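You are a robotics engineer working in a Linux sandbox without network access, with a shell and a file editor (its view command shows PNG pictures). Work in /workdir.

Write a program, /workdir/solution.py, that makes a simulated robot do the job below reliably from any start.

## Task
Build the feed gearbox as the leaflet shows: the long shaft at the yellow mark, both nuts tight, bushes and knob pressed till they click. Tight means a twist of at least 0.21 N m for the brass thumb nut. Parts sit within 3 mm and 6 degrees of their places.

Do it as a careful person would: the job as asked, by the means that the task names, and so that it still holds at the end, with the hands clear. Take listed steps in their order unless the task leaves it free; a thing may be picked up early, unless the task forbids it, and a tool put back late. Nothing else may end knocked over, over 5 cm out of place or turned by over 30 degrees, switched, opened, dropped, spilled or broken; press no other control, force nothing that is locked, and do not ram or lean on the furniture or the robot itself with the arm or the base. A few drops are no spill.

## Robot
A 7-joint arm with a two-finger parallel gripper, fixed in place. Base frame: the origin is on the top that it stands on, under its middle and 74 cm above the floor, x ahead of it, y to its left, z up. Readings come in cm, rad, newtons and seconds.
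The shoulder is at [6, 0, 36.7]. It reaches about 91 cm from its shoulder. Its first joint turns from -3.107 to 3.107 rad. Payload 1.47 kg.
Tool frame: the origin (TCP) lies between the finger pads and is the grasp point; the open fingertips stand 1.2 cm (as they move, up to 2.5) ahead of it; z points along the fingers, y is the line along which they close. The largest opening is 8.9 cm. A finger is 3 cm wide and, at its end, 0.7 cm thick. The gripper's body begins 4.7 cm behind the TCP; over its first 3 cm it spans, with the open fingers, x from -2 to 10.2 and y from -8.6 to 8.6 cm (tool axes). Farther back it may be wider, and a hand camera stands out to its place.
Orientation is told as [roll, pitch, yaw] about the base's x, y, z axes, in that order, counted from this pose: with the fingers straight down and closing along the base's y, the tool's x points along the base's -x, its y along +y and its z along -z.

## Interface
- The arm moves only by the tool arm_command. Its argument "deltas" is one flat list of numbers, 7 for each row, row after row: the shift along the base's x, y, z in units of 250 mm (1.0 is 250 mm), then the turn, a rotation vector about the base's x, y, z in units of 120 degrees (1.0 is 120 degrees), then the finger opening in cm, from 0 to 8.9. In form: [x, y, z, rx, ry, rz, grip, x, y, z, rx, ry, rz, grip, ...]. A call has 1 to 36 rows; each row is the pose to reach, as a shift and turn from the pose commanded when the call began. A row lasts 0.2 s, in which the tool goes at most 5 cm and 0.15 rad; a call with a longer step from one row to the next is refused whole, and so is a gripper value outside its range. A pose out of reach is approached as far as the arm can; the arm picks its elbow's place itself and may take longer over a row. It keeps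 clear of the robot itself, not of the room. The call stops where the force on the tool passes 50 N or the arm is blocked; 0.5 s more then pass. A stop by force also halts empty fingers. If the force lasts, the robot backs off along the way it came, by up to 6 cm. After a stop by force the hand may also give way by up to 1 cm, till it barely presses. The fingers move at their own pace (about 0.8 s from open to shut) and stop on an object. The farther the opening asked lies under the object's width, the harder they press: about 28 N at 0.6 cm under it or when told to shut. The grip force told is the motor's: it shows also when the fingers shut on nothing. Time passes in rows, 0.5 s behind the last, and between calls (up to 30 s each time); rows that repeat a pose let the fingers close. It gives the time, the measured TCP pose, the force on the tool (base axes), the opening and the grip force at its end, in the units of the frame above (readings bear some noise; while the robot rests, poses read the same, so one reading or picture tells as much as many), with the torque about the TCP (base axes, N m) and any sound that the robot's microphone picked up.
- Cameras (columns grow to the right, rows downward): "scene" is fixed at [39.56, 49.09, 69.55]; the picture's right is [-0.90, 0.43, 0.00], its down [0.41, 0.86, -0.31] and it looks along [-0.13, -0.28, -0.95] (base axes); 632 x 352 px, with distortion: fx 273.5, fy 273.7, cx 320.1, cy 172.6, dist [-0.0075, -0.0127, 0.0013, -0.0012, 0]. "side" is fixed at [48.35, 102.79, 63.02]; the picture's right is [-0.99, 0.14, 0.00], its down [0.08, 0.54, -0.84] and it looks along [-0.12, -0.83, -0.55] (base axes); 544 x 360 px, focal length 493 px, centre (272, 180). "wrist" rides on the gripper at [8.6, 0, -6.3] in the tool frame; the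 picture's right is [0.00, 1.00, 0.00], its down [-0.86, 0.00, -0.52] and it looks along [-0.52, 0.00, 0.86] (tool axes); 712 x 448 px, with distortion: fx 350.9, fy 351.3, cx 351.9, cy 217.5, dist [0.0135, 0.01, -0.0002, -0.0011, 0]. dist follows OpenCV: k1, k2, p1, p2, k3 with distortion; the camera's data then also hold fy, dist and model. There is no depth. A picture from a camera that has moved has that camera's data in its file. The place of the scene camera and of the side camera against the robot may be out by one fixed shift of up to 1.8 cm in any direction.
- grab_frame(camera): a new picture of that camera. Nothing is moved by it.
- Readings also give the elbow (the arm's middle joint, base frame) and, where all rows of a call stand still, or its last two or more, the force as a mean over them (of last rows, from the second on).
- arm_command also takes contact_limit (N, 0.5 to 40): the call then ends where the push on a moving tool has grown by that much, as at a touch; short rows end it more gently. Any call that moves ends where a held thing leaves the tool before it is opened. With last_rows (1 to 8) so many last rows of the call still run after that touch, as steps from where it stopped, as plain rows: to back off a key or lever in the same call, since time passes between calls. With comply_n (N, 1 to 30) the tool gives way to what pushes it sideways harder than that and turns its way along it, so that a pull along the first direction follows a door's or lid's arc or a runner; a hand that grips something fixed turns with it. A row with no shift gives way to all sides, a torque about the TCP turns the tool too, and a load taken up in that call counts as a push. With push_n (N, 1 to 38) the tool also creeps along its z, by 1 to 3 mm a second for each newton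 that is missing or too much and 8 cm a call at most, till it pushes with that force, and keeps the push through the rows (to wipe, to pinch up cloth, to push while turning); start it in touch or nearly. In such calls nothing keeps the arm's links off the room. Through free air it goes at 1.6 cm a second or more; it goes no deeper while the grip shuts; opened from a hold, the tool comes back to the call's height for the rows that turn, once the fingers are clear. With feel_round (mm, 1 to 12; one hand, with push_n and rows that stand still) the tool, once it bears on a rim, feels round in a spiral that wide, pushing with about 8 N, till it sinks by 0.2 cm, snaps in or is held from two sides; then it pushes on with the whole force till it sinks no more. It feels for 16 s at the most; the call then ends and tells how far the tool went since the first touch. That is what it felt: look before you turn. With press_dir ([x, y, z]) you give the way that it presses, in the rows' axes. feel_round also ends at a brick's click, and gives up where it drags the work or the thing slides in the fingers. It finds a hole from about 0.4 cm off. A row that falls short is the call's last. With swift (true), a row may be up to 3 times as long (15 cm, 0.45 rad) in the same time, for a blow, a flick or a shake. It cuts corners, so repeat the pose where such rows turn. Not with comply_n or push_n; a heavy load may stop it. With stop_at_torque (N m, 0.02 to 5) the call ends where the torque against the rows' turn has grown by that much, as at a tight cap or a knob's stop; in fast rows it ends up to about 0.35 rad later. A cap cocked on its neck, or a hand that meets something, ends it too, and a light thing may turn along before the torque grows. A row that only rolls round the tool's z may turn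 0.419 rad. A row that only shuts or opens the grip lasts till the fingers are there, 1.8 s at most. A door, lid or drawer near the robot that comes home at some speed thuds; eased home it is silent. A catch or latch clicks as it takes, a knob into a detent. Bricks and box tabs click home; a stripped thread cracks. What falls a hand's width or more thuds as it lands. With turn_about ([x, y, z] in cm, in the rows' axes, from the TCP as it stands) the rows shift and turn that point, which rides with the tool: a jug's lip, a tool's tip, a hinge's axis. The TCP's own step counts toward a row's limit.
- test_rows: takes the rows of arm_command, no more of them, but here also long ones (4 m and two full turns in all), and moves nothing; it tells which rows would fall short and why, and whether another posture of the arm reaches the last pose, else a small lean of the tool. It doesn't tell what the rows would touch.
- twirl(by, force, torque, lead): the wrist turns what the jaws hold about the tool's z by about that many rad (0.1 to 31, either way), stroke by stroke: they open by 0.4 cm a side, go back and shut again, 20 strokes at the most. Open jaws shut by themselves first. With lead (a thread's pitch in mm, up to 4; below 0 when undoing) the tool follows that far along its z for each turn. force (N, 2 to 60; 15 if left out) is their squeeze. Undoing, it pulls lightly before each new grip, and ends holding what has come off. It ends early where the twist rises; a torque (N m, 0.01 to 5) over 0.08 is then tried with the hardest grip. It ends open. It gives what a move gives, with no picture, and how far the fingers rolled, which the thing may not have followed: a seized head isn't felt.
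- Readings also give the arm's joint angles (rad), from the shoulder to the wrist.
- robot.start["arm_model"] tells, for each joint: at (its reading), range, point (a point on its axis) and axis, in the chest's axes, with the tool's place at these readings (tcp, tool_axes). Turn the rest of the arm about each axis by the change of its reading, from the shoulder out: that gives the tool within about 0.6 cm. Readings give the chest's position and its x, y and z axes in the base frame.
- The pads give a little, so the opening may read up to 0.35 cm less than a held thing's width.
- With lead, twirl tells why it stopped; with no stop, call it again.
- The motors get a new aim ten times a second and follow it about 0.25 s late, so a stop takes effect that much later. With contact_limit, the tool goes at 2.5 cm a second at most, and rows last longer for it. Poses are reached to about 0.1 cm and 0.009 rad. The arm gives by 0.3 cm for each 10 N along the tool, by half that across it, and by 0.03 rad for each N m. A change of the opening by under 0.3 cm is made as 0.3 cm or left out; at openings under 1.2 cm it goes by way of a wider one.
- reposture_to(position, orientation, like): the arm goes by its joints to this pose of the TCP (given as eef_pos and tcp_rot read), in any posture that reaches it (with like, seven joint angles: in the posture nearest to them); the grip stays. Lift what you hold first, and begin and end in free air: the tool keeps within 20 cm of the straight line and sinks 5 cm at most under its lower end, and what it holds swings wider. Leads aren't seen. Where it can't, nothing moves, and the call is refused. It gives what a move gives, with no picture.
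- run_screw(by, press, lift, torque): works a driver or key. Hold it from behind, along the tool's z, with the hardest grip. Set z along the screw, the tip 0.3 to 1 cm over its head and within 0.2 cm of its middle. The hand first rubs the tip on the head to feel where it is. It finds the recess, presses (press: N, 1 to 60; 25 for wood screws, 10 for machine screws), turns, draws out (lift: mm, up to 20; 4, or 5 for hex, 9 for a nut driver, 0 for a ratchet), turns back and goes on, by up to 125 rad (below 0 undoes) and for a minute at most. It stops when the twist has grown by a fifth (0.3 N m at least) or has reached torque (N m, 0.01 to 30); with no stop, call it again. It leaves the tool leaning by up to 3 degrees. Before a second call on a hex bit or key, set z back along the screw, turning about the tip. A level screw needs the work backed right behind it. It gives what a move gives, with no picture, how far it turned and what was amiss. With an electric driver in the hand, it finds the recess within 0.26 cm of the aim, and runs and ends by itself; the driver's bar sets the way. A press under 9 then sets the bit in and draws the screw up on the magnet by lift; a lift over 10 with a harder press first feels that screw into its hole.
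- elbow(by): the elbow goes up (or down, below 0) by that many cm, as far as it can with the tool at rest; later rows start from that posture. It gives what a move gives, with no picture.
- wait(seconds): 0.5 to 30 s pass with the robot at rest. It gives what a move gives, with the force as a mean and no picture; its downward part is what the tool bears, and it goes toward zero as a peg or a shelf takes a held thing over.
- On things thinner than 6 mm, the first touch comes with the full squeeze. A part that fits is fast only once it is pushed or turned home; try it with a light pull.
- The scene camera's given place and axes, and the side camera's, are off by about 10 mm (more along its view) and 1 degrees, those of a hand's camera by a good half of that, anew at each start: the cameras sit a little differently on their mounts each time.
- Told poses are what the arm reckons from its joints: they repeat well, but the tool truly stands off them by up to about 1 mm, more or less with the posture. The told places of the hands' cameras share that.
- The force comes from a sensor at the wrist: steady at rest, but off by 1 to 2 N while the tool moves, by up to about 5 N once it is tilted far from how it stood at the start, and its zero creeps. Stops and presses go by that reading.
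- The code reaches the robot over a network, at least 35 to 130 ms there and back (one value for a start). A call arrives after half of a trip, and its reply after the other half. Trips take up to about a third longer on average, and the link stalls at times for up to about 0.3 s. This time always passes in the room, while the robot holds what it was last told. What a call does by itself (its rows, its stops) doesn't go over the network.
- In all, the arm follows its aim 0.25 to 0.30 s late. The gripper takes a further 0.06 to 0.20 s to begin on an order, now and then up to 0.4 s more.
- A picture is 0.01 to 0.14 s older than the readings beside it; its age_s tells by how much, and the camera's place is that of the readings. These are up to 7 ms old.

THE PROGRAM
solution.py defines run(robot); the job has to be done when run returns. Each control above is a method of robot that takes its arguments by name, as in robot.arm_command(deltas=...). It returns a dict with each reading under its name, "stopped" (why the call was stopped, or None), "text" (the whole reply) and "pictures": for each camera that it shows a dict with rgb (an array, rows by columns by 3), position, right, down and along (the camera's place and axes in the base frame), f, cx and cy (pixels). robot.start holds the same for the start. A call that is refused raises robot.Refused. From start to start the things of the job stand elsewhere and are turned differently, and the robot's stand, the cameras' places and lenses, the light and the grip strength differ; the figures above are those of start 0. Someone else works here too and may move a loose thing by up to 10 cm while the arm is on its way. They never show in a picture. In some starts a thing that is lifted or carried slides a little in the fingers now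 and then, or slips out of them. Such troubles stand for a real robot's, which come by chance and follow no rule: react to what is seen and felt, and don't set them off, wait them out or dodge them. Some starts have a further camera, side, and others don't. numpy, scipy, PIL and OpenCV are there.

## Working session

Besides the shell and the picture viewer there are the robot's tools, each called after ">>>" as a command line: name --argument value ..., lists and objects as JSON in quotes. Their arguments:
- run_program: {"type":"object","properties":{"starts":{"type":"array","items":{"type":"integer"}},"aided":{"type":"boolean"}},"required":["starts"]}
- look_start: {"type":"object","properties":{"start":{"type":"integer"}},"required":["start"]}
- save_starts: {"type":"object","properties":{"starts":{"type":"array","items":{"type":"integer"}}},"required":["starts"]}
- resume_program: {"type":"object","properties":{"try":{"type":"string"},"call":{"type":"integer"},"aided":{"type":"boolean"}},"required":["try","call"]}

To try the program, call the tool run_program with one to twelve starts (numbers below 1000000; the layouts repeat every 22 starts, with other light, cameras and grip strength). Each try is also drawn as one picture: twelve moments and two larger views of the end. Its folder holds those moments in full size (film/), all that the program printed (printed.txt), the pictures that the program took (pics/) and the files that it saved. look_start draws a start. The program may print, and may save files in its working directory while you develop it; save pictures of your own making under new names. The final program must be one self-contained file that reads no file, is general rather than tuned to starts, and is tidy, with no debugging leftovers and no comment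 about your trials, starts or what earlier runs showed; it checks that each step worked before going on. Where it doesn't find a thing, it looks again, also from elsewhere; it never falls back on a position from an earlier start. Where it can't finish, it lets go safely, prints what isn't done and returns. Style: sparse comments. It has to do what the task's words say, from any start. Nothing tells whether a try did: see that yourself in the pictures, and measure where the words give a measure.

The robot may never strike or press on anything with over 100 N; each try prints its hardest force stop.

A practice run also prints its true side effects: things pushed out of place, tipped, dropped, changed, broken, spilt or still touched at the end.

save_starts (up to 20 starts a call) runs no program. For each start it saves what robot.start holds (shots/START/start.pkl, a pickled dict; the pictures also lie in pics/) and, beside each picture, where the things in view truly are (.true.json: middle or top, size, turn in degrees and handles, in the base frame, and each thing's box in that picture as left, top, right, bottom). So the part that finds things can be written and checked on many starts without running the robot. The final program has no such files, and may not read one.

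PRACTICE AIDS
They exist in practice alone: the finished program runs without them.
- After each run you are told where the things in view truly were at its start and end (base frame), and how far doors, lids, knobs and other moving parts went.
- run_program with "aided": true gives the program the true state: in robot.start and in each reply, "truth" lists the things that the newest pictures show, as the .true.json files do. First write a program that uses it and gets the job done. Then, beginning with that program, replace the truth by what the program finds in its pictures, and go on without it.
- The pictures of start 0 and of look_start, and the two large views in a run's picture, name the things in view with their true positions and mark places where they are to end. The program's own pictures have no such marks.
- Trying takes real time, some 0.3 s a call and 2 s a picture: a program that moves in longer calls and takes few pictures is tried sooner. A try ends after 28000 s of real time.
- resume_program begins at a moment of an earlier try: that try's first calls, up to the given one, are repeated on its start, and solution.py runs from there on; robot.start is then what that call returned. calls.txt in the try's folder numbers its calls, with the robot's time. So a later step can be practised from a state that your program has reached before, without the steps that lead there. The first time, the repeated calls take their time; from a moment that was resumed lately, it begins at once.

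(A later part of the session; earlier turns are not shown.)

```bash
cd /workdir && cat src/g_job.py dev/tail.py dev/build.sh dev/lg.sh dev/lib.py dev/ed.py
```

```text
# Heights of each part's bottom: where it ends, and where it first meets its place.
Step = namedtuple('Step', 'kind at seat entry')
LOWER, UPPER, SHOULDERS = 3.3, 4.9, 6.5
TIPS = {A: 10.0, B: 7.9, C: 7.9}
STEPS = ([Step(BUSH, at, 1.05, PLATE_Z) for at in (A, B, C)]
         + [Step(kind, at, 1.02, LOWER) for kind, at in ((LONG_SHAFT, A), (SHORT_SHAFT, B), (SHORT_SHAFT, C))]
         + [Step(kind, at, LOWER, TIPS[at]) for kind, at in ((SMALL_GEAR, A), (LARGE_GEAR, B), (SPACER, C))]
         + [Step(kind, at, UPPER, TIPS[at]) for kind, at in ((SPACER, A), (SMALL_GEAR, B), (LARGE_GEAR, C))]
         + [Step(WASHER, at, SHOULDERS, TIPS[at]) for at in (A, B, C)]
         + [Step(BRIDGE, B, 7.0, TIPS[A])] + [Step(NUT, at, 8.0, 8.7) for at in STUDS] + [Step(KNOB, A, 8.72, TIPS[A])])
LOOSE = (BUSH, SPACER, NUT, KNOB, SMALL_GEAR, LARGE_GEAR, BRIDGE)
SURVEY = ((-24, 10), (-6, 12), (12, 12), (30, 10), (30, -8), (10, -8), (-8, -8), (-28, -8))
AROUND = ((0, 95), (80, 59), (0, 55), (-80, 59))
SHIFTS = ((0.2, 0), (-0.2, 0), (0, 0.18), (0, -0.18), (0.4, 0), (-0.4, 0), (0.25, 0.18), (-0.25, -0.18),
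          (0.25, -0.18), (-0.25, 0.18), (0.6, 0), (-0.6, 0), (0.8, 0), (-0.8, 0))
TWISTS = (3, -3, 6, -6, 9, -9, 14, -14, 20, -20, 27, -27)
NUT_TORQUE, NUT_PITCH_MM = 0.3, 1.25
PARKING_COST, ATTEMPTS = 3.0, 10


def turns_of(pose, count=24):
    return [pose @ upright(0, 0, 0, 2 * PI * i / count) for i in range(count)]


class Job:
    def __init__(self, robot):
        self.arm = Arm(robot)
        self.hand = Hand(self.arm, Bench(ORIGIN))
        self.fitted = {}

    @property
    def bench(self):
        return self.hand.bench

    def find_housing(self):
        for bearing, radius in ((20, 48), (55, 48), (-15, 48), (20, 62), (90, 48), (-50, 48)):
            axes = tool_axes(bearing * DEG + PI, 20 * DEG)
            camera = upright(*SHOULDER[:2], 48, bearing * DEG)(radius, 0, 0)
            if self.hand.try_travel(Pose(camera - axes @ CAMERA_IN_TOOL, axes)):
                view = self.arm.look()
                housing = find_housing(view)
                if housing:
                    return view, housing
        raise Trouble('the housing is nowhere to be seen')

    def calibrate(self, views):
        guesses = [(view, find_housing(view)) for view in views]
        self.arm.mount, housing, misfit = calibrate(*zip(*[pair for pair in guesses if pair[1]]))
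        note('calibrated', self.arm.mount, housing.p, housing.yaw / DEG, misfit)
        for view in views:
            view.correct(self.arm.mount)
        self.hand.bench = Bench(housing)
        return housing

    def survey(self, turn=0.0, pitch=88):
        targets = [self.bench.housing(x, y, 0) for x, y in SURVEY]
        return [self.hand.look_at(target, 42, azimuth(target) + PI + turn, pitch) for target in targets]

    def set_up(self):
        self.arm.grip(0)
        first, housing = self.find_housing()
        self.hand.bench = Bench(housing)
        views = [first] + self.survey()
        housing = self.calibrate(views)
        close = [self.hand.look_at(housing(0, y, PLATE_Z), away, housing.yaw + turn * DEG, pitch) for y, away, turn, pitch
                 in ((5, 25, 180, 68), (-3, 25, 180, 68), (0, 22, 270, 59), (0, 22, 90, 64))]
        self.calibrate(views + close + close)
        bench, self.first_views = self.bench, views[1:]
        for turn in (0.7, -0.7, None):
            bench.fixtures += bench.take_stock(views, set(SOCKETS) - {fixture.kind for fixture in bench.fixtures})
            if len(bench.fixtures) == len(SOCKETS):
                break
            if turn is None:
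                raise Trouble('the shaft rack or the washer strip is nowhere to be seen')
            views += self.survey(turn, 75)
        bench.parts = [Part(kind, fixture.pose @ upright(x, 0, z), home=fixture)
                       for fixture in bench.fixtures for x, z, kind in SOCKETS[fixture.kind]]
        for part in bench.take_stock(views, self.missing()):
            if part.kind in self.missing():
                bench.parts.append(part)
        bench.carve(views)
        note('found', [(p.kind.name, bench.housing.local(p.pose.p)[:2].round(1).tolist()) for p in bench.parts if not p.fitted], 'missing', [k.name for k in self.missing()])
        if self.missing():
            self.search()

    def missing(self):
        return list(Counter(step.kind for step in STEPS) - Counter(part.kind for part in self.bench.parts))

    def identify(self, spot, kinds):
        away = 28 if any(kind.radius > 4 for kind in kinds) else 22
        views = [self.hand.look_at(spot, away, azimuth(spot) + PI + turn * DEG, pitch) for turn, pitch in AROUND]
        self.bench.identify(spot, kinds, views)
        if not self.missing():
            self.bench.last_seen.clear()

    def search(self, turn=0.0):
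        """Looks the bench over for parts that are not where they were, and sees how they lie."""
        bench, hand = self.bench, self.hand
        self.arm.grip(0)
        if turn:
            pairs = list(zip(self.survey(turn, 75), self.first_views))
        else:
            pairs = [(self.arm.look(), before) for before in self.first_views if hand.try_travel(before.tool)]
        views = [view for view, _ in pairs]
        for part in [part for part in bench.parts if not part.fitted and not part.home]:
            if not bench.still_there(part, views):
                bench.forget(part)
        spots = [cloud.mean(0) for cloud in bench.new_things(pairs) if len(cloud) > 10][:8]
        spots += [part.pose(part.kind.middle) for part in bench.take_stock(views, set(self.missing()) & set(LOOSE))][:4]
        spots.sort(key=lambda spot: min((norm(spot - place) for place in bench.last_seen), default=0))
        note('spots', [bench.housing.local(s).round(1).tolist() for s in spots], [k.name for k in self.missing()])
        visited = []
        for spot in spots[:2] + bench.last_seen[::-1] + spots[2:]:
            if self.missing() and all(norm(spot - other) > 0.8 for other in visited):
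                visited.append(spot)
                with suppress(Trouble):
                    self.identify(spot, self.missing())
        if not self.missing():
            bench.carve(views)

    def inspect(self, part):
        top = part.pose(0, 0, part.kind.height / (1 if part.standing else 2))
        view = self.hand.look_at(top, 28 if part.kind.bar else 23)
        tag('inspect', part)
        self.bench.locate(part, view, 0.4)
        if part.kind.teeth and part.standing:
            part.pose = face_flat(part.kind, part.pose, view)

    def shaft(self, step):
        return next(part for done, part in self.fitted.items() if done.kind in SHAFTS and done.at == step.at)

    def meshing(self, step, yaw):
        """The nearest yaw at which a gear's teeth fall between those of its mate."""
        for done, mate in self.fitted.items():
            if done.kind.teeth and done.seat == step.seat:
                line = self.bench.housing.yaw + (0 if step.at > done.at else PI)
                phase = mate.kind.teeth * (mate.pose.yaw - line) + step.kind.teeth * (yaw - line - PI) - PI
                return yaw - wrap(phase) / step.kind.teeth
        return yaw

    def targets(self, step, part, hold):
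        """The poses in which a part that is held like this may be let go, with their costs."""
        place = self.bench.housing @ upright(step.at, 0, step.seat + {WASHER: 0.35, BUSH: 0.2, NUT: 0.3}.get(step.kind, 0))
        askew = hold.lean > (0.04 if step.kind is NUT else 17 * DEG) or (step.kind is NUT and abs(hold.p[0]) > 0.15)
        if step.kind in SHAFTS and hold.R[2, 2] < -0.5:
            return [(0, pose) for pose in turns_of(place)]
        if askew or not part.standing:
            return []
        if step.kind.teeth:
            turns = [(yaw, self.meshing(step, yaw)) for yaw in self.shaft(step).pose.yaw + np.arange(6) * PI / 3]
            return [(abs(meshed - yaw) * (20 if step.seat == UPPER else 1), upright(*place.p, meshed))
                    for yaw, meshed in turns]
        return [(0, pose) for pose in turns_of(place, 2 if step.kind.bar else 24)]

    def nudges(self, step, height):
        """Small changes of a part's pose that may free it where it has caught."""
        along = yawed(self.arm.aim.yaw)[:2, :2]
        if height > step.entry - 0.6:
            return [lambda pose, shift=shift: pose.moved(np.r_[along @ shift, 0]) for shift in SHIFTS]
        if step.kind.teeth:
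            return [lambda pose, turn=turn: pose @ upright(0, 0, 0, turn * DEG) for turn in TWISTS]
        if step.kind.bar:
            pivot = self.bench.housing @ upright(A, 0)
            return [lambda pose, turn=turn: pivot @ upright(0, 0, 0, turn * DEG) @ pivot.inverse() @ pose
                    for turn in (0.8, -0.8, 1.6, -1.6)]
        return [lambda pose, shift=shift: pose.moved(np.r_[along @ shift / 2, 0]) for shift in SHIFTS[:4]]

    def park(self):
        """Puts the held part on an open stretch of the mat, as nearly standing as the hand can."""
        hand, part = self.hand, self.hand.held
        ways, choices = list(resting(part.kind, hand.hold, hand.span)), []
        for spot in self.bench.open_spots(part):
            poses = [(cost, turn @ pose) for cost, pose in ways for turn in turns_of(upright(*spot, azimuth(spot)))]
            targets = [(cost + 4 * abs(np.cross(pose.R[:, 2], yawed(azimuth(spot))[:, 0])[2]) * (cost >= 20), pose)
                       for cost, pose in poses]
            cost, target = hand.placing(part, hand.hold, hand.span, targets)
            choices.append((cost + len(choices), target))
            if cost < min((way[0] for way in ways), default=0) + 5:
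                break
        for cost, target in sorted(choices, key=lambda choice: choice[0]):
            if target and hand.bring([(0, target)], target.p[2] + 1) and hand.sink(target, target.p[2]) < target.p[2] + 0.7:
                note('parked', part.kind.name, cost, math.acos(np.clip(target.R[2, 2], -1, 1)) / DEG, math.asin((target @ hand.hold.inverse()).R[2, 0]) / DEG)
                part.pose, part.home = target, None
                hand.let_go()
                self.bench.forget(part)
                return self.identify(target(part.kind.middle), [part.kind])
        raise Trouble(f'there is no room to put the {part.kind.name} down')

    def insert(self, step, target):
        """Lowers the held part onto its seat. Returns its pose there, or None if it stays caught."""
        hand, nudges = self.hand, partial(self.nudges, step)
        if step.kind.teeth:
            turn = wrap(self.shaft(step).pose.yaw - target.yaw, PI / 3)
            note('turn', turn / DEG)
            target = target @ upright(0, 0, 0, turn)
            hand.put(target.at_height(step.entry + 0.5))
            target = hand.seat(target, step.seat + 1.62, nudges)
            if not target:
                return None
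            target = target @ upright(0, 0, 0, self.meshing(step, target.yaw) - target.yaw)
            hand.put(target.at_height(step.seat + 1.32))
        return hand.seat(target, {WASHER: step.seat + 0.6, NUT: step.entry}.get(step.kind, step.seat), nudges)

    def tighten(self):
        arm, start = self.arm, self.arm.tool.p[2]
        self.hand.held = None
        for _ in range(4):
            arm.call('twirl', by=31, force=15, torque=NUT_TORQUE, lead=NUT_PITCH_MM)
            arm.opening = arm.width
            if arm.state['stopped']:
                break
        tight = 'torque asked' in (arm.state['stopped'] or '') and start - arm.tool.p[2] > 0.3
        self.hand.rise()
        if not tight:
            raise Trouble('the thumb nut did not come tight')

    def press(self, part):
        usual = azimuth(part.pose.p) + PI
        heading = usual + wrap(self.bench.housing.yaw - usual, PI)
        for _ in range(3):
            self.hand.press(part.pose(0, 0, part.kind.height), heading)
            if self.arm.clicked:
                return
        raise Trouble(f'the {part.kind.name} did not click')

    def plan(self, step, part):
        def later(hold, span):
            parking = min((cost for cost, _ in resting(part.kind, hold, span)), default=math.inf)
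            targets = self.targets(step, part, hold) if part.kind is step.kind else []
            return min(PARKING_COST + parking, self.hand.placing(part, hold, span, targets)[0])

        return self.hand.plan_grasp(part, later)

    def make_room(self, step, part):
        """Sets a neighbour aside, or else pushes the part clear."""
        def gap(other):
            return min(distance(part.pose(part.kind.hull), shape).min() for shape in other.solids())

        others = [other for other in self.bench.parts if other is not part and not (other.fitted or other.home)]
        for other in sorted((other for other in others if gap(other) < 2.5), key=gap):
            self.inspect(other)
            if grasp := self.plan(step, other):
                self.hand.pick(other, grasp)
                return self.park()
        self.hand.shove(part)
        raise Trouble(f'the {part.kind.name} had to be pushed clear')

    def attempt(self, step, part):
        hand, housing = self.hand, self.bench.housing
        self.inspect(part)
        grasp = self.plan(step, part)
        if not grasp:
            part.hemmed_in += 1
            return self.make_room(step, part) if part.hemmed_in > 1 else None
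        hand.pick(part, grasp)
        target = hand.bring(self.targets(step, part, hand.hold), step.entry + 0.7)
        if not target:
            return self.park()
        hand.check_hold()
        self.arm.clicked = False
        pose = self.insert(step, target)
        if not pose:
            raise Trouble(f'the {step.kind.name} does not go into its place')
        part.pose, part.home = upright(*housing(step.at, 0, step.seat), pose.yaw), None
        if step.kind is NUT:
            self.tighten()
        else:
            hand.let_go()
        if step.kind.teeth:
            self.shaft(step).pose = upright(*self.shaft(step).pose.p, pose.yaw)
        if step.kind in (BUSH, KNOB):
            self.press(part)
        part.fitted, self.fitted[step] = True, part

    def free_hand(self):
        """What the hand still holds goes on the mat; what it has lost is noted as last seen under it."""
        hand, part = self.hand, self.hand.held
        if hand.holding():
            hand.put((self.arm.aim @ hand.hold).at_height(HOVER), 1, 15)
            return self.park()
        if part:
            tag('lost', part, self.arm.look())
            pose = self.arm.aim @ hand.hold
            part.pose = pose.at_height(self.bench.ground(pose.p[None])[0])
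            self.bench.forget(part)
        hand.let_go()

    def do(self, step):
        doubtful, turns = None, cycle((0, 0.7, -0.7))
        for _ in range(ATTEMPTS):
            try:
                if doubtful:
                    self.bench.forget(doubtful)
                    self.free_hand()
                    doubtful = None
                    self.search()
                parts = [part for part in self.bench.parts if part.kind is step.kind and not part.fitted]
                if not parts:
                    self.search(next(turns))
                    continue
                doubtful = min(parts, key=lambda part: (part.hemmed_in, not part.stray, norm(part.pose.p - self.bench.housing.p)))
                self.attempt(step, doubtful)
                doubtful = None
            except (Trouble, self.arm.robot.Refused) as trouble:
                note('TROUBLE', trouble)
            if step in self.fitted:
                return
        raise Trouble(f'the {step.kind.name} could not be fitted')

    def withdraw(self):
        with suppress(Trouble, self.arm.robot.Refused):
            if self.hand.holding():
                self.free_hand()
        with suppress(Trouble, self.arm.robot.Refused):
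            if self.hand.holding():
                self.hand.put((self.arm.aim @ self.hand.hold).at_height(0), 0.5, 4)
            self.hand.let_go()
            self.hand.look_at(self.bench.housing.p, 38)


def run(robot):
    job = Job(robot)
    try:
        job.set_up()
        for step in STEPS:
            job.do(step)
        print('The gearbox is built.')
    except (Trouble, robot.Refused) as trouble:
        left = Counter(step.kind.name for step in STEPS if step not in job.fitted)
        print(f'Stopped, as {trouble}. Not fitted:', ', '.join(f'{count} x {name}' for name, count in left.items()))
    job.withdraw()
import pickle, traceback, time
LOG = open('log.txt', 'w'); META = []; COUNT = [0]
KINDS = {k.name: k for k in list(GRIPS) + [RACK, STRIP]}
def fmt(x):
    if isinstance(x, np.ndarray): return str(np.round(x.astype(float), 3 if abs(x).max() < 2 else 2).tolist())
    if isinstance(x, (float, np.floating)): return f'{x:.2f}'
    return str(x)
def note(*a): LOG.write('   ' + ' '.join(map(fmt, a)) + '\n'); LOG.flush()
def tag(name, part, view=None):
    META[-1].update(tag=name, kind=part.kind.name, pose=(part.pose.p, part.pose.R))
class Proxy:
    def __init__(s, r): s.r = r; s.start = r.start; s.Refused = r.Refused; s.last = ''
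    def __getattr__(s, n):
        def call(**k):
            try: o = getattr(s.r, n)(**k)
            except s.r.Refused as e: LOG.write(f'REFUSED {n} {e}\n'); raise
            COUNT[0] += 1
            if n == 'grab_frame':
                a = JOB.arm
                META.append(dict(pic={x: y for x, y in o['pictures']['wrist'].items() if x != 'rgb'}, png=cv2.imencode('.png', o['pictures']['wrist']['rgb'])[1], tool=(a.tool.p, a.tool.R), w=a.width, mount=a.mount, tag='', call=COUNT[0], truth=o.get('truth')))
                LOG.write(f'#{COUNT[0]} look {len(META) - 1}\n')
            else:
                extra = [l.replace('the force on the tool changed by as much as was asked', 'TOUCH').split('; the commanded')[0] for l in o['text'].split('\n') if not l.startswith(('clock', 'eef_pos', 'tcp_rot', 'force', 'mean force', 'wrist_torque', 'gripper_width', 'grip_force', 'joint angles', 'elbow', 'chest', 'joints allow', 'hardest press', 'stops so far'))]
                opts = {x: y for x, y in k.items() if x not in ('deltas', 'position', 'orientation', 'like')}
                LOG.write(f"#{COUNT[0]} {n[:4]} {opts or ''} t{o['clock']:.0f} p{o['eef_pos']} yaw{o['tcp_rot'][2] / DEG:.1f} F{o['force']} Tz{o['wrist_torque'][2]} w{o['gripper_width']} q{' '.join(f'{x:.1f}' for x in o['joint angles']) if n == 'reposture_to' or abs(o['joint angles'][2]) > 0.15 else ''} {' | '.join(extra)}\n")
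            LOG.flush(); s.last = n
            return o
        return call
class Pk(pickle.Pickler):
    def persistent_id(s, o):
        if isinstance(o, Kind): return ('k', o.name)
        if isinstance(o, Proxy): return ('r', '')
        if isinstance(o, type) and o.__name__ in ('Pose', 'Step', 'Part', 'Job', 'Arm', 'Hand', 'Bench', 'Kinematics', 'Grasp', 'View'): return ('c', o.__name__)
class Up(pickle.Unpickler):
    def persistent_load(s, i): return KINDS[i[1]] if i[0] == 'k' else s.robot if i[0] == 'r' else globals()[i[1]]
def snapshot(i):
    for v in getattr(JOB, 'first_views', ()): v.__dict__.pop('colours', 0); v.__dict__.pop('slopes', 0)
    st = JOB.arm.state; JOB.arm.state = {k: v for k, v in st.items() if k != 'pictures'}
    Pk(open(f'state{i}.pkl', 'wb')).dump((JOB, COUNT[0])); JOB.arm.state = st
    LOG.write(f'==== step {i} {STEPS[i].kind.name if i < len(STEPS) else "end"} after call {COUNT[0]} wall {time.strftime("%H:%M:%S")}\n')
final_run = run
def run(robot):
    global JOB
    robot = Proxy(robot); t0 = time.process_time()
    try:
        if RESUME:
            u = Up(open(f'/workdir/runs/{RESUME}/state{FIRST}.pkl', 'rb')); u.robot = robot; JOB, COUNT[0] = u.load()
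        else:
            JOB = Job(robot); JOB.set_up()
        rng = np.random.default_rng(int(abs(JOB.arm.mount[0]) * 1e6))
        chosen = set(rng.choice(19, DROPS, replace=False, p=WEIGHTS / WEIGHTS.sum())) if DROPS else ()
        for i in range(FIRST, LAST):
            snapshot(i); FUMBLE[:] = [rng] if i in chosen else []; JOB.do(STEPS[i])
        snapshot(LAST); print('done')
    except Exception:
        LOG.write(traceback.format_exc()); print(traceback.format_exc()[-300:])
    try: JOB.withdraw()
    except Exception: LOG.write(traceback.format_exc())
    pickle.dump(META, open('meta.pkl', 'wb'))
    print('cpu', round(time.process_time() - t0))

WEIGHTS = np.array([2, 2, 2, 4, 2, 2, 1, 1, 1, 1, 1, 1, 2, 2, 2, 3, 2, 2, 4.0]); FUMBLE = []; plain_pick = Hand.pick
def fumbling_pick(hand, part, grasp):
    plain_pick(hand, part, grasp)
    if FUMBLE:
        rng, arm, kind = FUMBLE.pop(), hand.arm, part.kind
        held = arm.aim @ hand.hold; tilt = rng.uniform(0, 5 if kind.bar else 15) * DEG
        R = rot(yawed(rng.uniform(0, 7))[:, 0] * tilt); mid = held(kind.middle); z = rng.uniform(part.pose.p[2] + 3.5, 10)
        goal = Pose(np.r_[mid[:2], z + kind.height / 2] - R @ held.R @ kind.middle, R @ held.R) @ hand.hold.inverse()
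        if hand.can_follow(arm.aim, goal) and hand.bench.gauge(part)(goal(hand_points(hand.span + 1))) > 0.5: arm.move(goal)
        note('PRACTICE DROP', kind.name, mid, z, tilt / DEG)
        arm.grip(hand.span + 0.7); arm.grip(hand.span - 0.8); hand.check_held()
Hand.pick = fumbling_pick
#!/bin/bash
# build.sh LAST DROPS [RUN FIRST]
cd /workdir; cat src/*.py > solution.py; echo "LAST=$1; DROPS=$2; RESUME='$3'; FIRST=${4:-0}" >> solution.py; cat dev/tail.py >> solution.py
python -c "import ast;ast.parse(open('solution.py').read())"; [ -n "$3" ] && grep "==== step $4 " runs/$3/log.txt; true
#!/bin/bash
# lg.sh RUN : the story without the routine lines
grep -v '^#' /workdir/runs/$1/log.txt | grep -v '   there\|   touch\|   pressed.*True\|   turn \|   calibrated\|   found\|^  File\|^    [ ~a-zA-Z]' | sed 's/ after call/ @/; s/ wall.*//' | cut -c1-${2:-190}
import glob,pickle,sys,time
exec(''.join(open(f).read() for f in sorted(glob.glob('/workdir/src/*.py'))))
S=[1,2,4,6,7,8,13,14,15,16,18,19]
def load(s,mount=None):
    sh=pickle.load(open(f'/workdir/runs/007_start{s}/shots.pkl','rb'))
    return [View(x['pic'],Pose(x['p'],x['R']),x['w'],np.zeros(6) if mount is None else mount) for x in sh],sh
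def truth(sh):
    T={}
    for x in sh:
        for t in x.get('truth',[]): T[(t['name'],tuple(t['centre']))]=t
    return list(T.values())
def save(name,im): cv2.imwrite('/workdir/v/'+name+'.png',np.clip(im,0,255).astype(np.uint8)[...,::-1] if im.ndim==3 else np.clip(im,0,255).astype(np.uint8))
def tile(ims,cols):
    h=max(i.shape[0] for i in ims); w=max(i.shape[1] for i in ims)
    ims=[np.pad(i if i.ndim==3 else np.dstack([i]*3),((0,h-i.shape[0]+2),(0,w-i.shape[1]+2),(0,0))) for i in ims]
    while len(ims)%cols: ims.append(ims[0]*0)
    return np.vstack([np.hstack(ims[j:j+cols]) for j in range(0,len(ims),cols)])
def loadcal(s):
    m,p,y=pickle.load(open('/workdir/dev/cal.pkl','rb'))[s]
    V,sh=load(s,m); return V,sh,upright(p[0],p[1],0,y)
M0=np.array([0.3994,0.404,0.7947,-0.0063,0.0003,-0.006])
def loadrun(path,m=M0):
    sh=pickle.load(open(f'/workdir/runs/{path}/shots.pkl','rb'))
    return [View(x['pic'],Pose(x['p'],x['R']),x['w'],m) for x in sh]
def ortho(w,pose,hx,hy,z,k=60,gamma=.7,grid=True):
    u,v=np.meshgrid(np.arange(-hx*k,hx*k+1)/k,np.arange(hy*k,-hy*k-1,-1)/k)
    im=255*(np.clip(w.sample(w.rgb,w.project(pose(np.dstack([u,v,0*u+z])))),0,255)/255)**gamma
    im=np.ascontiguousarray(im)
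    if grid:
        for x in np.arange(-int(hx),hx+.01,.5):
            for y in np.arange(-int(hy),hy+.01,.5): cv2.circle(im,(int(round((x+hx)*k)),int(round((hy-y)*k))),1 if (x%1 or y%1) else 2,(0,255,255),-1)
    return im
def vert(w,p,hx,z0,z1,k=60,gamma=.7):
    d=w.camera.p-np.r_[p[:2],0]; s=np.array([-d[1],d[0],0])/math.hypot(*d[:2])
    u,v=np.meshgrid(np.arange(-hx*k,hx*k+1)/k,np.arange(z1*k,z0*k-1,-1)/k)
    P=np.r_[p[:2],0]+u[...,None]*s+v[...,None]*UP
    im=np.ascontiguousarray(255*(np.clip(w.sample(w.rgb,w.project(P)),0,255)/255)**gamma)
    for x in np.arange(-int(hx),hx+.01,.5):
        for y in np.arange(math.ceil(z0),z1+.01,.5): cv2.circle(im,(int(round((x+hx)*k)),int(round((z1-y)*k))),1 if (x%1 or y%1) else 2,(0,255,255),-1)
    return im

KINDS={k.name:k for k in list(GRIPS)+[RACK,STRIP]}
def meta(run):
    M=pickle.load(open(f'/workdir/runs/{run}/meta.pkl','rb'))
    for m in M: m['run']=run
    return M
def mview(m):
    pic=dict(m['pic'],rgb=cv2.imdecode(m['png'],1)); return View(pic,Pose(*m['tool']),max(m['w'],0),m['mount'])
def crop(v,p,half=70,k=2,kind=None,pose=None):
    c=v.project(np.array(p,float)); M=np.array([[k,0,k*(half-c[0])],[0,k,k*(half-c[1])]],float)
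    im=np.ascontiguousarray(255*(np.clip(cv2.warpAffine(v.rgb,M,(2*half*k,2*half*k),flags=cv2.INTER_CUBIC),0,255)/255)**.7)
    if kind:
        for q in v.project(pose(kind.edges(pose,v)[0])): cv2.circle(im,tuple(int(round(x*16)) for x in k*(q-c+half)),12,(0,255,0),-1,cv2.LINE_8,4)
    return im

VERBOSE=[False]
def note(*a):
    if VERBOSE[0]: print('  ',*[np.round(x,2).tolist() if isinstance(x,(np.ndarray,float)) else x for x in a])
def tag(*a): pass
class Up(pickle.Unpickler):
    def persistent_load(s,i): return KINDS[i[1]] if i[0]=='k' else s.robot if i[0]=='r' else globals()[i[1]]
def state(run,i,robot=None):
    u=Up(open(f'/workdir/runs/{run}/state{i}.pkl','rb')); u.robot=robot; return u.load()[0]
def sub(f,a,b,n=1):
    s=open(f).read(); assert s.count(a)==n,(f,a,s.count(a)); open(f,'w').write(s.replace(a,b))
def between(f,a,b,new):
    s=open(f).read(); i=s.index(a); j=s.index(b,i) if b else len(s); open(f,'w').write(s[:i]+new+s[j:])
a,b,c,d,e,f,g=['/workdir/src/'+n+'.py' for n in 'a_base b_view c_parts d_bench e_arm f_hand g_job'.split()]
```

```bash
cd /workdir && dev/lg.sh 019_start23 170 | head -150; ls runs/019_start23
```

```text
==== step 0 bush @ 42
   locate bush [-0.015, -0.02, 0.0] 0.00 0.83
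   plan 1.45
   grasp bush [54.06, 26.18, 4.14] -160.00 0.00 3.50 0.67 2.40
   locate bush [0.035, 0.0, 0.0] 0.00 0.64
   hold [-0.007, 0.031, -0.009] -0.56 0.60 0.55
   sink 1.05 1.13 [4.02, 0.01]
==== step 1 bush @ 73
   locate bush [-0.005, -0.02, 0.0] 0.00 0.85
   plan 3.30
   grasp bush [68.1, 33.39, 4.14] -40.00 0.00 3.50 0.67 2.40
   locate bush [-0.025, 0.005, 0.0] 0.00 0.53
   hold [-0.054, 0.022, 0.004] -0.19 0.63 0.58
   sink 1.05 1.12 [0.062, 0.016]
==== step 2 bush @ 105
   locate bush [0.025, -0.005, 0.0] 0.00 0.85
   plan 9.47
   grasp bush [77.33, 37.07, 4.06] -160.00 40.00 3.50 0.51 2.40
   locate bush [-0.02, -0.035, 0.0] 0.00 0.76
   sink 0.00 0.01 [5.0, -9.99]
   parked bush 0.89 0.00 39.88
   identify [5.0, -10.0, 1.13] [('bush', 1.35)]
   stray bush [50.56, 18.69, 0.0] 0.00 -0.00
   locate bush [-0.025, -0.015, 0.0] 0.00 0.83
   plan 1.42
   grasp bush [50.53, 18.67, 4.14] -160.00 0.00 3.50 0.67 2.40
   locate bush [0.045, 0.0, 0.0] 0.00 0.63
   hold [-0.002, 0.016, -0.076] -0.75 0.61 0.53
   sink 1.05 1.10 [-3.94, 0.01]
==== step 3 long shaft @ 171
   locate shaft rack [0.02, -0.035, 0.0] 0.04 0.84
   plan 0.08
   grasp long shaft [62.16, 33.19, 6.33] -164.98 0.00 2.20 1.50 1.10
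   locate shaft rack [0.025, 0.0, 0.0] 0.04 0.69
   PRACTICE DROP long shaft [62.19, 33.2, 16.87] 8.20 12.07
   TROUBLE the long shaft slipped out of the fingers
   spots [[23.7, -8.0, 2.8], [21.4, -13.6, 0.6], [4.0, -1.4, 3.3], [-4.0, -1.5, 3.2]] ['long shaft']
   identify [23.69, -8.02, 2.8] [('long shaft', 0.48)]
   identify [21.43, -13.58, 0.6] [('long shaft', 0.81)]
   stray long shaft [64.39, 32.22, 0.58] 90.00 0.00
   locate long shaft [0.02, 0.015, 0.0] 0.00 0.46
   plan 11.54
   grasp long shaft [64.97, 24.62, 3.0] -76.69 32.00 1.88 0.30 0.78
   locate long shaft [0.0, 0.0, 0.0] 0.00 0.48
   hold [-0.228, 0.075, 0.046] -0.79 0.42 0.19
   sink 1.02 2.03 [4.01, -0.09]
   sink 1.02 1.92 [4.01, 0.17]
   sink 1.02 0.75 [4.08, -0.03]
==== step 4 short shaft @ 278
   locate shaft rack [-0.005, 0.005, 0.0] 0.00 0.82
   plan 0.07
   grasp short shaft [58.79, 29.8, 6.33] -164.93 0.00 2.20 1.50 1.10
   locate shaft rack [0.015, 0.025, 0.0] -0.22 0.72
   PRACTICE DROP short shaft [58.77, 29.83, 15.86] 8.07 7.74
   TROUBLE the short shaft slipped out of the fingers
   spots [[18.9, -8.0, 2.8], [23.6, -8.0, 2.8], [17.9, -4.1, 0.6], [4.1, -1.3, 3.3], [9.4, 6.8, 0.7]] ['short shaft']
   identify [18.85, -7.98, 2.8] [('short shaft', 0.47)]
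   identify [23.62, -7.97, 2.8] [('short shaft', 0.45)]
   identify [18.7, -7.97, 5.62] [('short shaft', 0.4)]
   identify [18.71, -7.98, 4.05] [('short shaft', 0.41)]
   identify [17.93, -4.05, 0.6] [('short shaft', 0.8)]
   stray short shaft [58.3, 32.61, 0.58] 90.00 0.00
   locate short shaft [0.095, -0.225, 0.0] 0.00 0.44
   plan 26.76
   grasp short shaft [53.07, 31.5, 2.6] -170.59 0.00 2.20 0.51 1.10
   locate short shaft [-0.105, 0.245, 0.0] 0.00 0.41
   sink 0.58 0.59 [8.21, -11.36]
   parked short shaft 20.00 90.00 0.11
   identify [5.0, -10.0, 0.58] [('short shaft', 0.86)]
   stray short shaft [53.79, 19.98, 0.58] 90.00 0.00
   locate short shaft [0.05, -0.025, 0.0] 0.00 0.40
   plan 7.85
   grasp short shaft [49.15, 18.05, 2.91] -157.91 46.00 2.20 0.28 1.10
   locate short shaft [-0.03, 0.03, 0.0] 0.00 0.42
   hold [0.045, 0.003, -0.028] 2.87 0.52 0.44
   sink 1.02 1.13 [0.033, -0.059]
==== step 5 short shaft @ 445
   locate shaft rack [0.015, -0.035, 0.0] 0.22 0.83
   plan 0.07
   grasp short shaft [65.6, 36.59, 6.33] -164.93 0.00 2.20 1.50 1.10
   locate shaft rack [-0.045, 0.01, 0.0] -0.13 0.73
   hold [-0.076, 0.056, 0.061] -0.28 0.44 0.39
   sink 1.02 1.00 [-3.96, -0.01]
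==== step 6 small gear @ 468
   locate small gear [0.01, 0.025, 0.0] 0.94 0.44
   plan 0.12
   grasp small gear [22.5, 27.8, 2.89] -92.11 0.00 4.47 1.00 3.37
   locate small gear [-0.01, 0.055, 0.0] -0.23 0.53
   PRACTICE DROP small gear [22.5, 27.88, 13.32] 7.84 7.70
   TROUBLE the small gear slipped out of the fingers
   spots [[-15.4, 12.2, 0.8], [-15.5, 12.3, 0.6], [-4.0, -1.7, 3.2], [-0.2, -1.7, 3.2], [9.4, 6.7, 0.7], [20.9, 5.5, 0.8], [18.9, -8.0, 2.8], [23.8, -8.0, 2.8], [28.1, -7
   identify [-15.4, 12.22, 0.8] [('small gear', 0.85)]
   stray small gear [20.37, 19.99, 0.0] 0.00 0.00
   locate small gear [0.0, 0.0, 0.0] 0.47 0.41
   plan 0.70
   grasp small gear [20.45, 20.01, 2.9] -159.71 -8.00 4.47 0.99 3.37
   locate small gear [0.025, 0.0, 0.0] -0.23 0.57
   hold [-0.27, -0.006, 0.175] -2.06 0.53 0.48
   sink 4.92 4.59 [3.99, -0.01]
   sink 3.30 3.30 [4.05, -0.03]
==== step 7 large gear @ 554
   locate large gear [0.0, 0.01, 0.0] 0.00 0.68
   plan 2.78
   grasp large gear [28.56, 11.25, 2.64] 65.95 0.00 6.50 1.00 5.40
   locate large gear [0.005, -0.01, 0.0] -0.14 0.80
   hold [-0.001, 0.059, 0.026] -0.00 0.72 0.57
   sink 4.92 4.64 [0.029, -0.016]
   sink 3.30 3.30 [-0.005, -0.005]
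==== step 8 spacer @ 580
   locate spacer [0.005, -0.025, 0.0] 0.00 0.84
   plan 2.98
   grasp spacer [58.63, 49.72, 3.06] 110.00 -16.00 3.10 1.07 2.00
   locate spacer [0.005, 0.04, 0.0] 0.00 0.76
   hold [-0.281, 0.028, 0.222] -0.56 0.69 0.55
   sink 3.30 3.29 [-3.94, 0.02]
==== step 9 spacer @ 603
   locate spacer [0.045, -0.03, 0.0] 0.00 0.65
   plan 5.79
   grasp spacer [15.75, -4.42, 3.15] 170.00 -32.00 3.10 0.86 2.00
   locate spacer [-0.075, 0.005, 0.0] 0.00 0.53
   PRACTICE DROP spacer [22.69, -5.66, 13.19] 4.52 10.34
   TROUBLE the spacer slipped out of the fingers
   spots [[-33.7, -3.4, 0.6], [-3.6, -2.0, 3.2], [3.6, -2.2, 3.2], [9.4, 6.8, 0.7], [18.9, -8.0, 2.8], [23.7, -7.9, 2.8]] ['spacer']
   identify [-33.73, -3.42, 0.6] [('spacer', 1.12)]
   stray spacer [19.33, -3.74, 0.98] 90.00 0.00
   locate spacer [0.05, 0.06, 0.0] 0.00 0.57
   plan 13.64
   grasp spacer [19.58, -3.63, 3.15] -164.24 -32.00 3.10 0.55 2.00
   locate spacer [-0.145, -0.095, 0.0] 0.00 0.62
   sink 2.08 2.04 [5.25, -10.06]
   parked spacer 6.82 162.00 40.03
   identify [5.0, -10.0, 1.33] [('spacer', 1.42)]
   stray spacer [50.01, 18.5, -0.03] 0.00 0.00
   locate spacer [0.035, 0.0, 0.0] 0.00 0.84
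   plan 1.03
   grasp spacer [50.04, 18.5, 2.87] -160.00 0.00 3.10 1.23 2.00
   locate spacer [-0.04, -0.005, 0.0] 0.00 0.70
   hold [-0.099, 0.025, 0.088] -1.13 0.66 0.58
   sink 4.90 4.85 [4.1, -0.02]
==== step 10 small gear @ 720
   locate small gear [-0.005, 0.01, 0.0] 0.70 0.42
   plan 0.11
   grasp small gear [50.78, 41.0, 2.89] -142.73 0.00 4.47 1.00 3.37
   locate small gear [0.045, 0.0, 0.0] 0.00 0.59
   hold [-0.078, -0.034, 0.062] -1.50 0.50 0.42
   sink 6.52 6.25 [0.035, -0.007]
   sink 4.90 4.93 [0.042, 0.0]
==== step 11 large gear @ 746
   locate large gear [-0.005, 0.045, 0.0] -0.28 0.58
   plan 2.15
calls.txt
film
film.png
log.txt
meta.pkl
pics
printed.txt
solution.py
state0.pkl
state1.pkl
state10.pkl
state11.pkl
state12.pkl
state13.pkl
state14.pkl
state15.pkl
state16.pkl
state17.pkl
state18.pkl
state2.pkl
state3.pkl
state4.pkl
state5.pkl
state6.pkl
state7.pkl
state8.pkl
state9.pkl
```

```bash
cd /workdir && dev/lg.sh 019_start25 170 | tail -75
```

```text
   TROUBLE the washer slipped out of the fingers
   spots [[-18.3, -8.6, 1.9], [-7.0, -1.6, 3.3], [-2.0, -2.5, 3.2], [3.6, -2.1, 3.3], [18.9, -7.9, 2.8]] ['washer']
   identify [-18.29, -8.63, 1.88] [('washer', 0.57)]
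   identify [-7.03, -1.65, 3.35] [('washer', 0.51)]
   identify [-18.46, -8.01, 2.7] [('washer', 0.58)]
   identify [-1.99, -2.46, 3.2] [('washer', 0.51)]
   identify [3.63, -2.08, 3.27] [('washer', 0.58)]
   identify [18.9, -7.93, 2.8] [('washer', 0.54)]
   locate washer [0.03, -0.07, 0.0] 0.00 0.54
   plan 3.25
   grasp washer [32.1, 3.05, 4.29] 120.00 0.00 3.50 0.55 2.40
   locate washer [-0.005, -0.005, 0.0] 0.00 0.74
   hold [-0.118, 0.047, 0.067] 3.94 0.58 0.49
   sink 7.10 6.80 [4.02, -0.02]
==== step 13 washer @ 628
   locate washer [0.005, -0.06, 0.0] 0.00 0.53
   plan 4.15
   grasp washer [28.29, -0.84, 4.3] 180.00 -8.00 3.50 0.54 2.40
   locate washer [0.045, 0.015, 0.0] 0.00 0.62
   hold [-0.064, 0.037, 0.017] 3.19 0.55 0.50
   sink 7.10 6.83 [0.011, 0.03]
==== step 14 washer @ 651
   spots [[-18.4, -8.6, 1.9], [-24.0, -8.1, 2.1], [-29.6, -8.1, 2.0], [-6.8, -1.8, 3.2], [-2.1, -2.5, 3.2], [3.5, -2.1, 3.2], [19.0, -8.0, 2.8]] ['washer']
REFUSED reposture_to it found no way there; nothing moved
   identify [-18.44, -8.61, 1.92] [('washer', 0.58)]
   identify [-24.0, -8.06, 2.06] [('washer', 0.65)]
   identify [-18.46, -8.01, 2.7] [('washer', 0.58)]
   identify [-29.58, -8.1, 2.04] [('washer', 0.69)]
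   stray washer [27.99, -1.02, 0.85] 0.00 0.89
   locate washer [0.06, -0.14, 0.0] 0.00 0.50
   plan inf
   locate washer [0.12, -0.02, 0.0] 0.00 0.49
   plan inf
   TROUBLE the washer lies where the fingers cannot get at it
   spots [[-29.6, -8.1, 2.0], [-24.0, -8.1, 2.0], [-18.4, -8.7, 1.9], [-6.9, -1.8, 3.2], [-2.0, -2.5, 3.2], [3.6, -2.1, 3.2], [18.8, -7.8, 2.8]] ['washer']
   identify [-29.56, -8.08, 2.05] [('washer', 0.69)]
   stray washer [28.16, -1.12, 1.17] 0.00 1.21
   locate washer [0.125, -0.075, 0.0] 0.00 0.49
   plan 9.29
   grasp washer [28.4, -1.34, 3.88] 130.00 -16.00 3.50 0.26 2.40
   locate washer [-0.305, 0.28, 0.0] 0.00 0.29
   TROUBLE the fingers missed the washer
   spots [[-29.6, -8.1, 2.1], [-24.0, -8.1, 2.0], [-18.3, -8.6, 2.0], [-7.1, -1.7, 3.2], [-2.0, -2.5, 3.2], [3.5, -2.1, 3.3], [18.9, -7.9, 2.8]] ['washer']
   identify [-29.56, -8.09, 2.06] [('washer', 0.68)]
   identify [-23.99, -8.11, 2.05] [('washer', 0.65)]
   identify [-18.32, -8.61, 1.98] [('washer', 0.58)]
   identify [-7.09, -1.69, 3.2] [('washer', 0.53)]
   identify [-1.99, -2.46, 3.2] [('washer', 0.52)]
   identify [3.52, -2.1, 3.27] [('washer', 0.57)]
   identify [18.9, -7.93, 2.8] [('washer', 0.54)]
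   spots [[-29.0, -8.1, 2.1], [-23.6, -7.8, 2.1], [-30.3, -30.6, 0.6], [-7.6, -1.8, 3.2], [-8.8, 1.6, 3.5], [-2.0, 3.5, 2.7], [8.1, 0.5, 3.2], [19.4, -8.3, 2.8]] ['washer
   identify [-29.03, -8.07, 2.08] [('washer', 0.66)]
   identify [-23.56, -7.81, 2.11] [('washer', 0.67)]
   identify [-29.71, -7.88, 1.37] [('washer', 0.7)]
   stray washer [28.04, -1.08, 1.2] 51.03 0.30
   locate washer [-0.08, -0.085, 0.0] 0.00 0.50
   plan inf
   locate washer [0.04, -0.02, 0.0] 0.00 0.50
   plan inf
   TROUBLE the washer lies where the fingers cannot get at it
   spots [[-29.6, -8.1, 2.1], [-24.0, -8.1, 2.0], [-18.4, -8.6, 1.9], [-7.1, -1.8, 3.2], [-1.8, -2.4, 3.2], [3.7, -2.1, 3.3], [18.9, -7.9, 2.8]] ['washer']
   identify [-29.55, -8.08, 2.06] [('washer', 0.71)]
   stray washer [28.07, -1.09, 1.28] 49.62 0.39
   locate washer [-0.04, -0.045, 0.0] 0.00 0.49
   plan inf
   locate washer [-0.02, -0.025, 0.0] 0.00 0.51
   plan inf
   TROUBLE the washer lies where the fingers cannot get at it
   spots [[-29.5, -8.1, 2.1], [-24.0, -8.1, 2.0], [-18.5, -8.6, 2.0], [-7.1, -1.7, 3.3], [-2.0, -2.5, 3.2], [3.6, -2.1, 3.3], [19.0, -8.0, 2.8], [23.8, -8.0, 2.8]] ['wash
   identify [-29.53, -8.09, 2.06] [('washer', 0.7)]
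   stray washer [28.03, -1.07, 0.88] 0.00 0.92
   locate washer [0.15, -0.14, 0.0] 0.00 0.49
   plan inf
Traceback (most recent call last):
<run_path>.Trouble: the washer could not be fitted
```

```bash
cd /workdir && dev/lg.sh 019_start23 200 | sed -n '150,260p' | cut -c1-200
```

```text
   plan 2.15
   grasp large gear [18.96, 8.68, 2.82] -150.75 -16.00 6.50 0.75 5.40
   locate large gear [-0.095, -0.09, 0.0] 0.14 0.47
   hold [-0.008, 0.019, 0.028] 0.19 0.59 0.56
   sink 6.52 6.24 [-4.12, 0.05]
   sink 4.90 4.90 [-4.06, -0.0]
==== step 12 washer @ 772
   locate washer [-0.005, -0.04, 0.0] 0.00 0.63
   plan 3.18
   grasp washer [32.49, 3.51, 4.29] -170.00 0.00 3.50 0.55 2.40
   locate washer [0.005, 0.0, 0.0] 0.00 0.65
   hold [-0.025, 0.006, 0.064] 0.94 0.62 0.58
   sink 7.10 6.78 [4.01, 0.01]
==== step 13 washer @ 795
   locate washer [0.005, -0.02, 0.0] 0.00 0.66
   plan 3.99
   grasp washer [28.7, -0.35, 4.3] -170.00 -8.00 3.50 0.54 2.40
   locate washer [0.015, 0.005, 0.0] 0.00 0.68
   hold [-0.117, -0.016, 0.12] 0.37 0.63 0.60
   sink 7.10 6.81 [0.0, -0.013]
==== step 14 washer @ 818
   locate washer [-0.035, -0.02, 0.0] 0.00 0.63
   plan 4.04
   grasp washer [24.78, -4.29, 4.3] 160.00 -8.00 3.50 0.54 2.40
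   locate washer [0.03, 0.02, 0.0] 0.00 0.70
   PRACTICE DROP washer [25.9, -4.66, 12.64] 8.55 3.90
   TROUBLE the washer slipped out of the fingers
   spots [[-29.9, -8.8, 1.8], [-24.0, -8.1, 2.1], [-18.4, -8.0, 2.1], [-7.1, -2.0, 3.3], [3.7, -2.2, 3.2], [9.4, 6.7, 0.7], [18.8, -8.0, 2.8], [23.8, -8.0, 2.8]] ['washer']
   identify [-29.85, -8.8, 1.81] [('washer', 1.13)]
   stray washer [25.35, -5.79, 1.47] 30.24 0.90
   locate washer [0.01, 0.01, 0.0] 0.00 0.66
   plan 9.95
   grasp washer [25.54, -6.16, 3.93] 115.37 -24.00 3.50 0.52 2.40
   locate washer [0.0, -0.005, 0.0] 0.00 0.67
   sink 0.18 0.14 [5.06, -10.0]
   parked washer 1.95 6.00 0.23
   identify [5.0, -10.0, 0.38] [('washer', 1.44)]
   stray washer [50.52, 18.72, -0.04] 0.00 0.00
   locate washer [0.02, -0.01, 0.0] 0.00 0.80
   plan 3.79
   grasp washer [50.54, 18.71, 2.62] -160.00 0.00 3.50 0.27 2.40
   locate washer [-0.02, 0.025, 0.0] 0.00 0.72
   hold [-0.176, -0.041, 0.239] -1.50 0.65 0.52
   sink 7.10 6.83 [-4.01, 0.05]
==== step 15 bridge @ 935
   locate bridge [-0.015, 0.05, 0.0] 0.04 0.78
   plan 0.71
   grasp bridge [33.64, 34.42, 2.76] -102.42 0.00 4.10 0.72 3.00
   locate bridge [0.03, 0.025, 0.0] -0.13 0.73
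   hold [-0.04, -0.028, 0.085] -0.73 0.66 0.66
   sink 7.00 6.96 [0.053, -0.004]
==== step 16 thumb nut @ 958
   locate thumb nut [0.025, 0.005, 0.0] 0.00 0.84
   plan 0.04
   grasp thumb nut [25.29, 21.26, 2.94] -130.00 0.00 3.90 1.06 2.80
   locate thumb nut [-0.03, 0.0, 0.0] 0.00 0.69
   hold [-0.096, 0.041, 0.006] -0.56 0.68 0.51
   sink 8.70 8.69 [8.59, 0.02]
==== step 17 thumb nut @ 982
   locate thumb nut [0.0, -0.025, 0.0] 0.00 0.85
   plan 0.01
   grasp thumb nut [53.69, 45.88, 2.94] -140.00 0.00 3.90 1.06 2.80
   locate thumb nut [0.005, 0.01, 0.0] 0.00 0.67
   hold [-0.064, 0.022, 0.091] -0.75 0.69 0.65
   sink 8.70 8.66 [-8.57, 0.04]
==== step 18 knob @ 1006
   locate knob [0.02, 0.02, 0.0] 0.00 0.77
   plan 0.03
   grasp knob [15.62, 24.89, 3.71] -110.00 0.00 4.10 1.38 3.00
   locate knob [-0.05, -0.025, 0.0] 0.00 0.61
   hold [-0.186, 0.016, 0.196] 1.31 0.57 0.47
   sink 8.72 8.45 [4.01, -0.0]
   pressed -0.78 False
   pressed -0.75 False
   pressed -0.76 False
   TROUBLE the knob did not click
   spots [[-2.0, -2.5, 3.2], [9.5, 6.6, 0.8], [-7.5, -2.1, 3.2], [18.9, -8.0, 2.8], [23.8, -8.0, 2.8], [-18.4, -8.0, 2.1], [-24.0, -8.1, 2.1], [-29.5, -8.1, 2.1]] ['knob']
   identify [-2.0, -2.47, 3.2] [('knob', 0.36)]
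   identify [9.46, 6.61, 0.76] [('knob', 0.42)]
   identify [4.0, -0.0, 10.01] [('knob', 1.5)]
   stray knob [43.85, 25.78, 7.97] 0.00 7.97
   locate knob [0.005, -0.005, 0.0] 0.00 0.81
   plan 0.08
   grasp knob [43.85, 25.78, 11.68] -130.00 0.00 4.10 1.38 3.00
   locate knob [-0.015, 0.0, 0.0] 0.00 0.63
   hold [-0.24, 0.019, 0.216] 0.38 0.56 0.46
   sink 8.72 8.43 [3.98, -0.02]
   pressed -0.77 False
   pressed -0.76 False
   pressed -0.75 False
   TROUBLE the knob did not click
   spots [[2.5, -2.2, 3.2], [-2.0, -2.5, 3.2], [9.5, 6.4, 0.8], [-7.6, -2.1, 3.2], [23.8, -8.0, 2.8], [-18.4, -8.0, 2.1], [-24.0, -8.1, 2.1], [-29.5, -8.1, 2.1]] ['knob']
   identify [2.5, -2.16, 3.2] [('knob', 0.42)]
   identify [-2.0, -2.47, 3.2] [('knob', 0.39)]
   identify [4.0, -0.0, 10.01] [('knob', 1.52)]
   stray knob [43.29, 25.46, 7.97] 0.00 7.97
   locate knob [0.01, -0.005, 0.0] 0.00 0.81
   plan 0.04
   grasp knob [43.3, 25.45, 11.68] -150.00 0.00 4.10 1.38 3.00
   locate knob [-0.03, -0.005, -0.0] 0.00 0.63
   hold [-0.067, 0.028, 0.088] 0.75 0.58 0.51
   sink 8.72 8.46 [4.03, 0.01]
   pressed -0.74 False
   pressed -0.75 False
   pressed -0.76 False
   TROUBLE the knob did not click
   spots [[2.5, -2.2, 3.3], [9.5, 6.5, 0.8], [-7.5, -2.1, 3.2], [18.9, -8.0, 2.8], [23.8, -8.0, 2.8], [-18.4, -8.0, 2.1], [-24.0, -8.1, 2.1], [-29.5, -8.1, 2.1]] ['knob']
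   identify [2.52, -2.16, 3.33] [('knob', 0.42)]
   identify [9.51, 6.47, 0.79] [('knob', 0.43)]
   identify [4.0, -0.0, 10.01] [('knob', 1.5)]
   stray knob [43.46, 25.52, 7.97] 0.00 7.97
```

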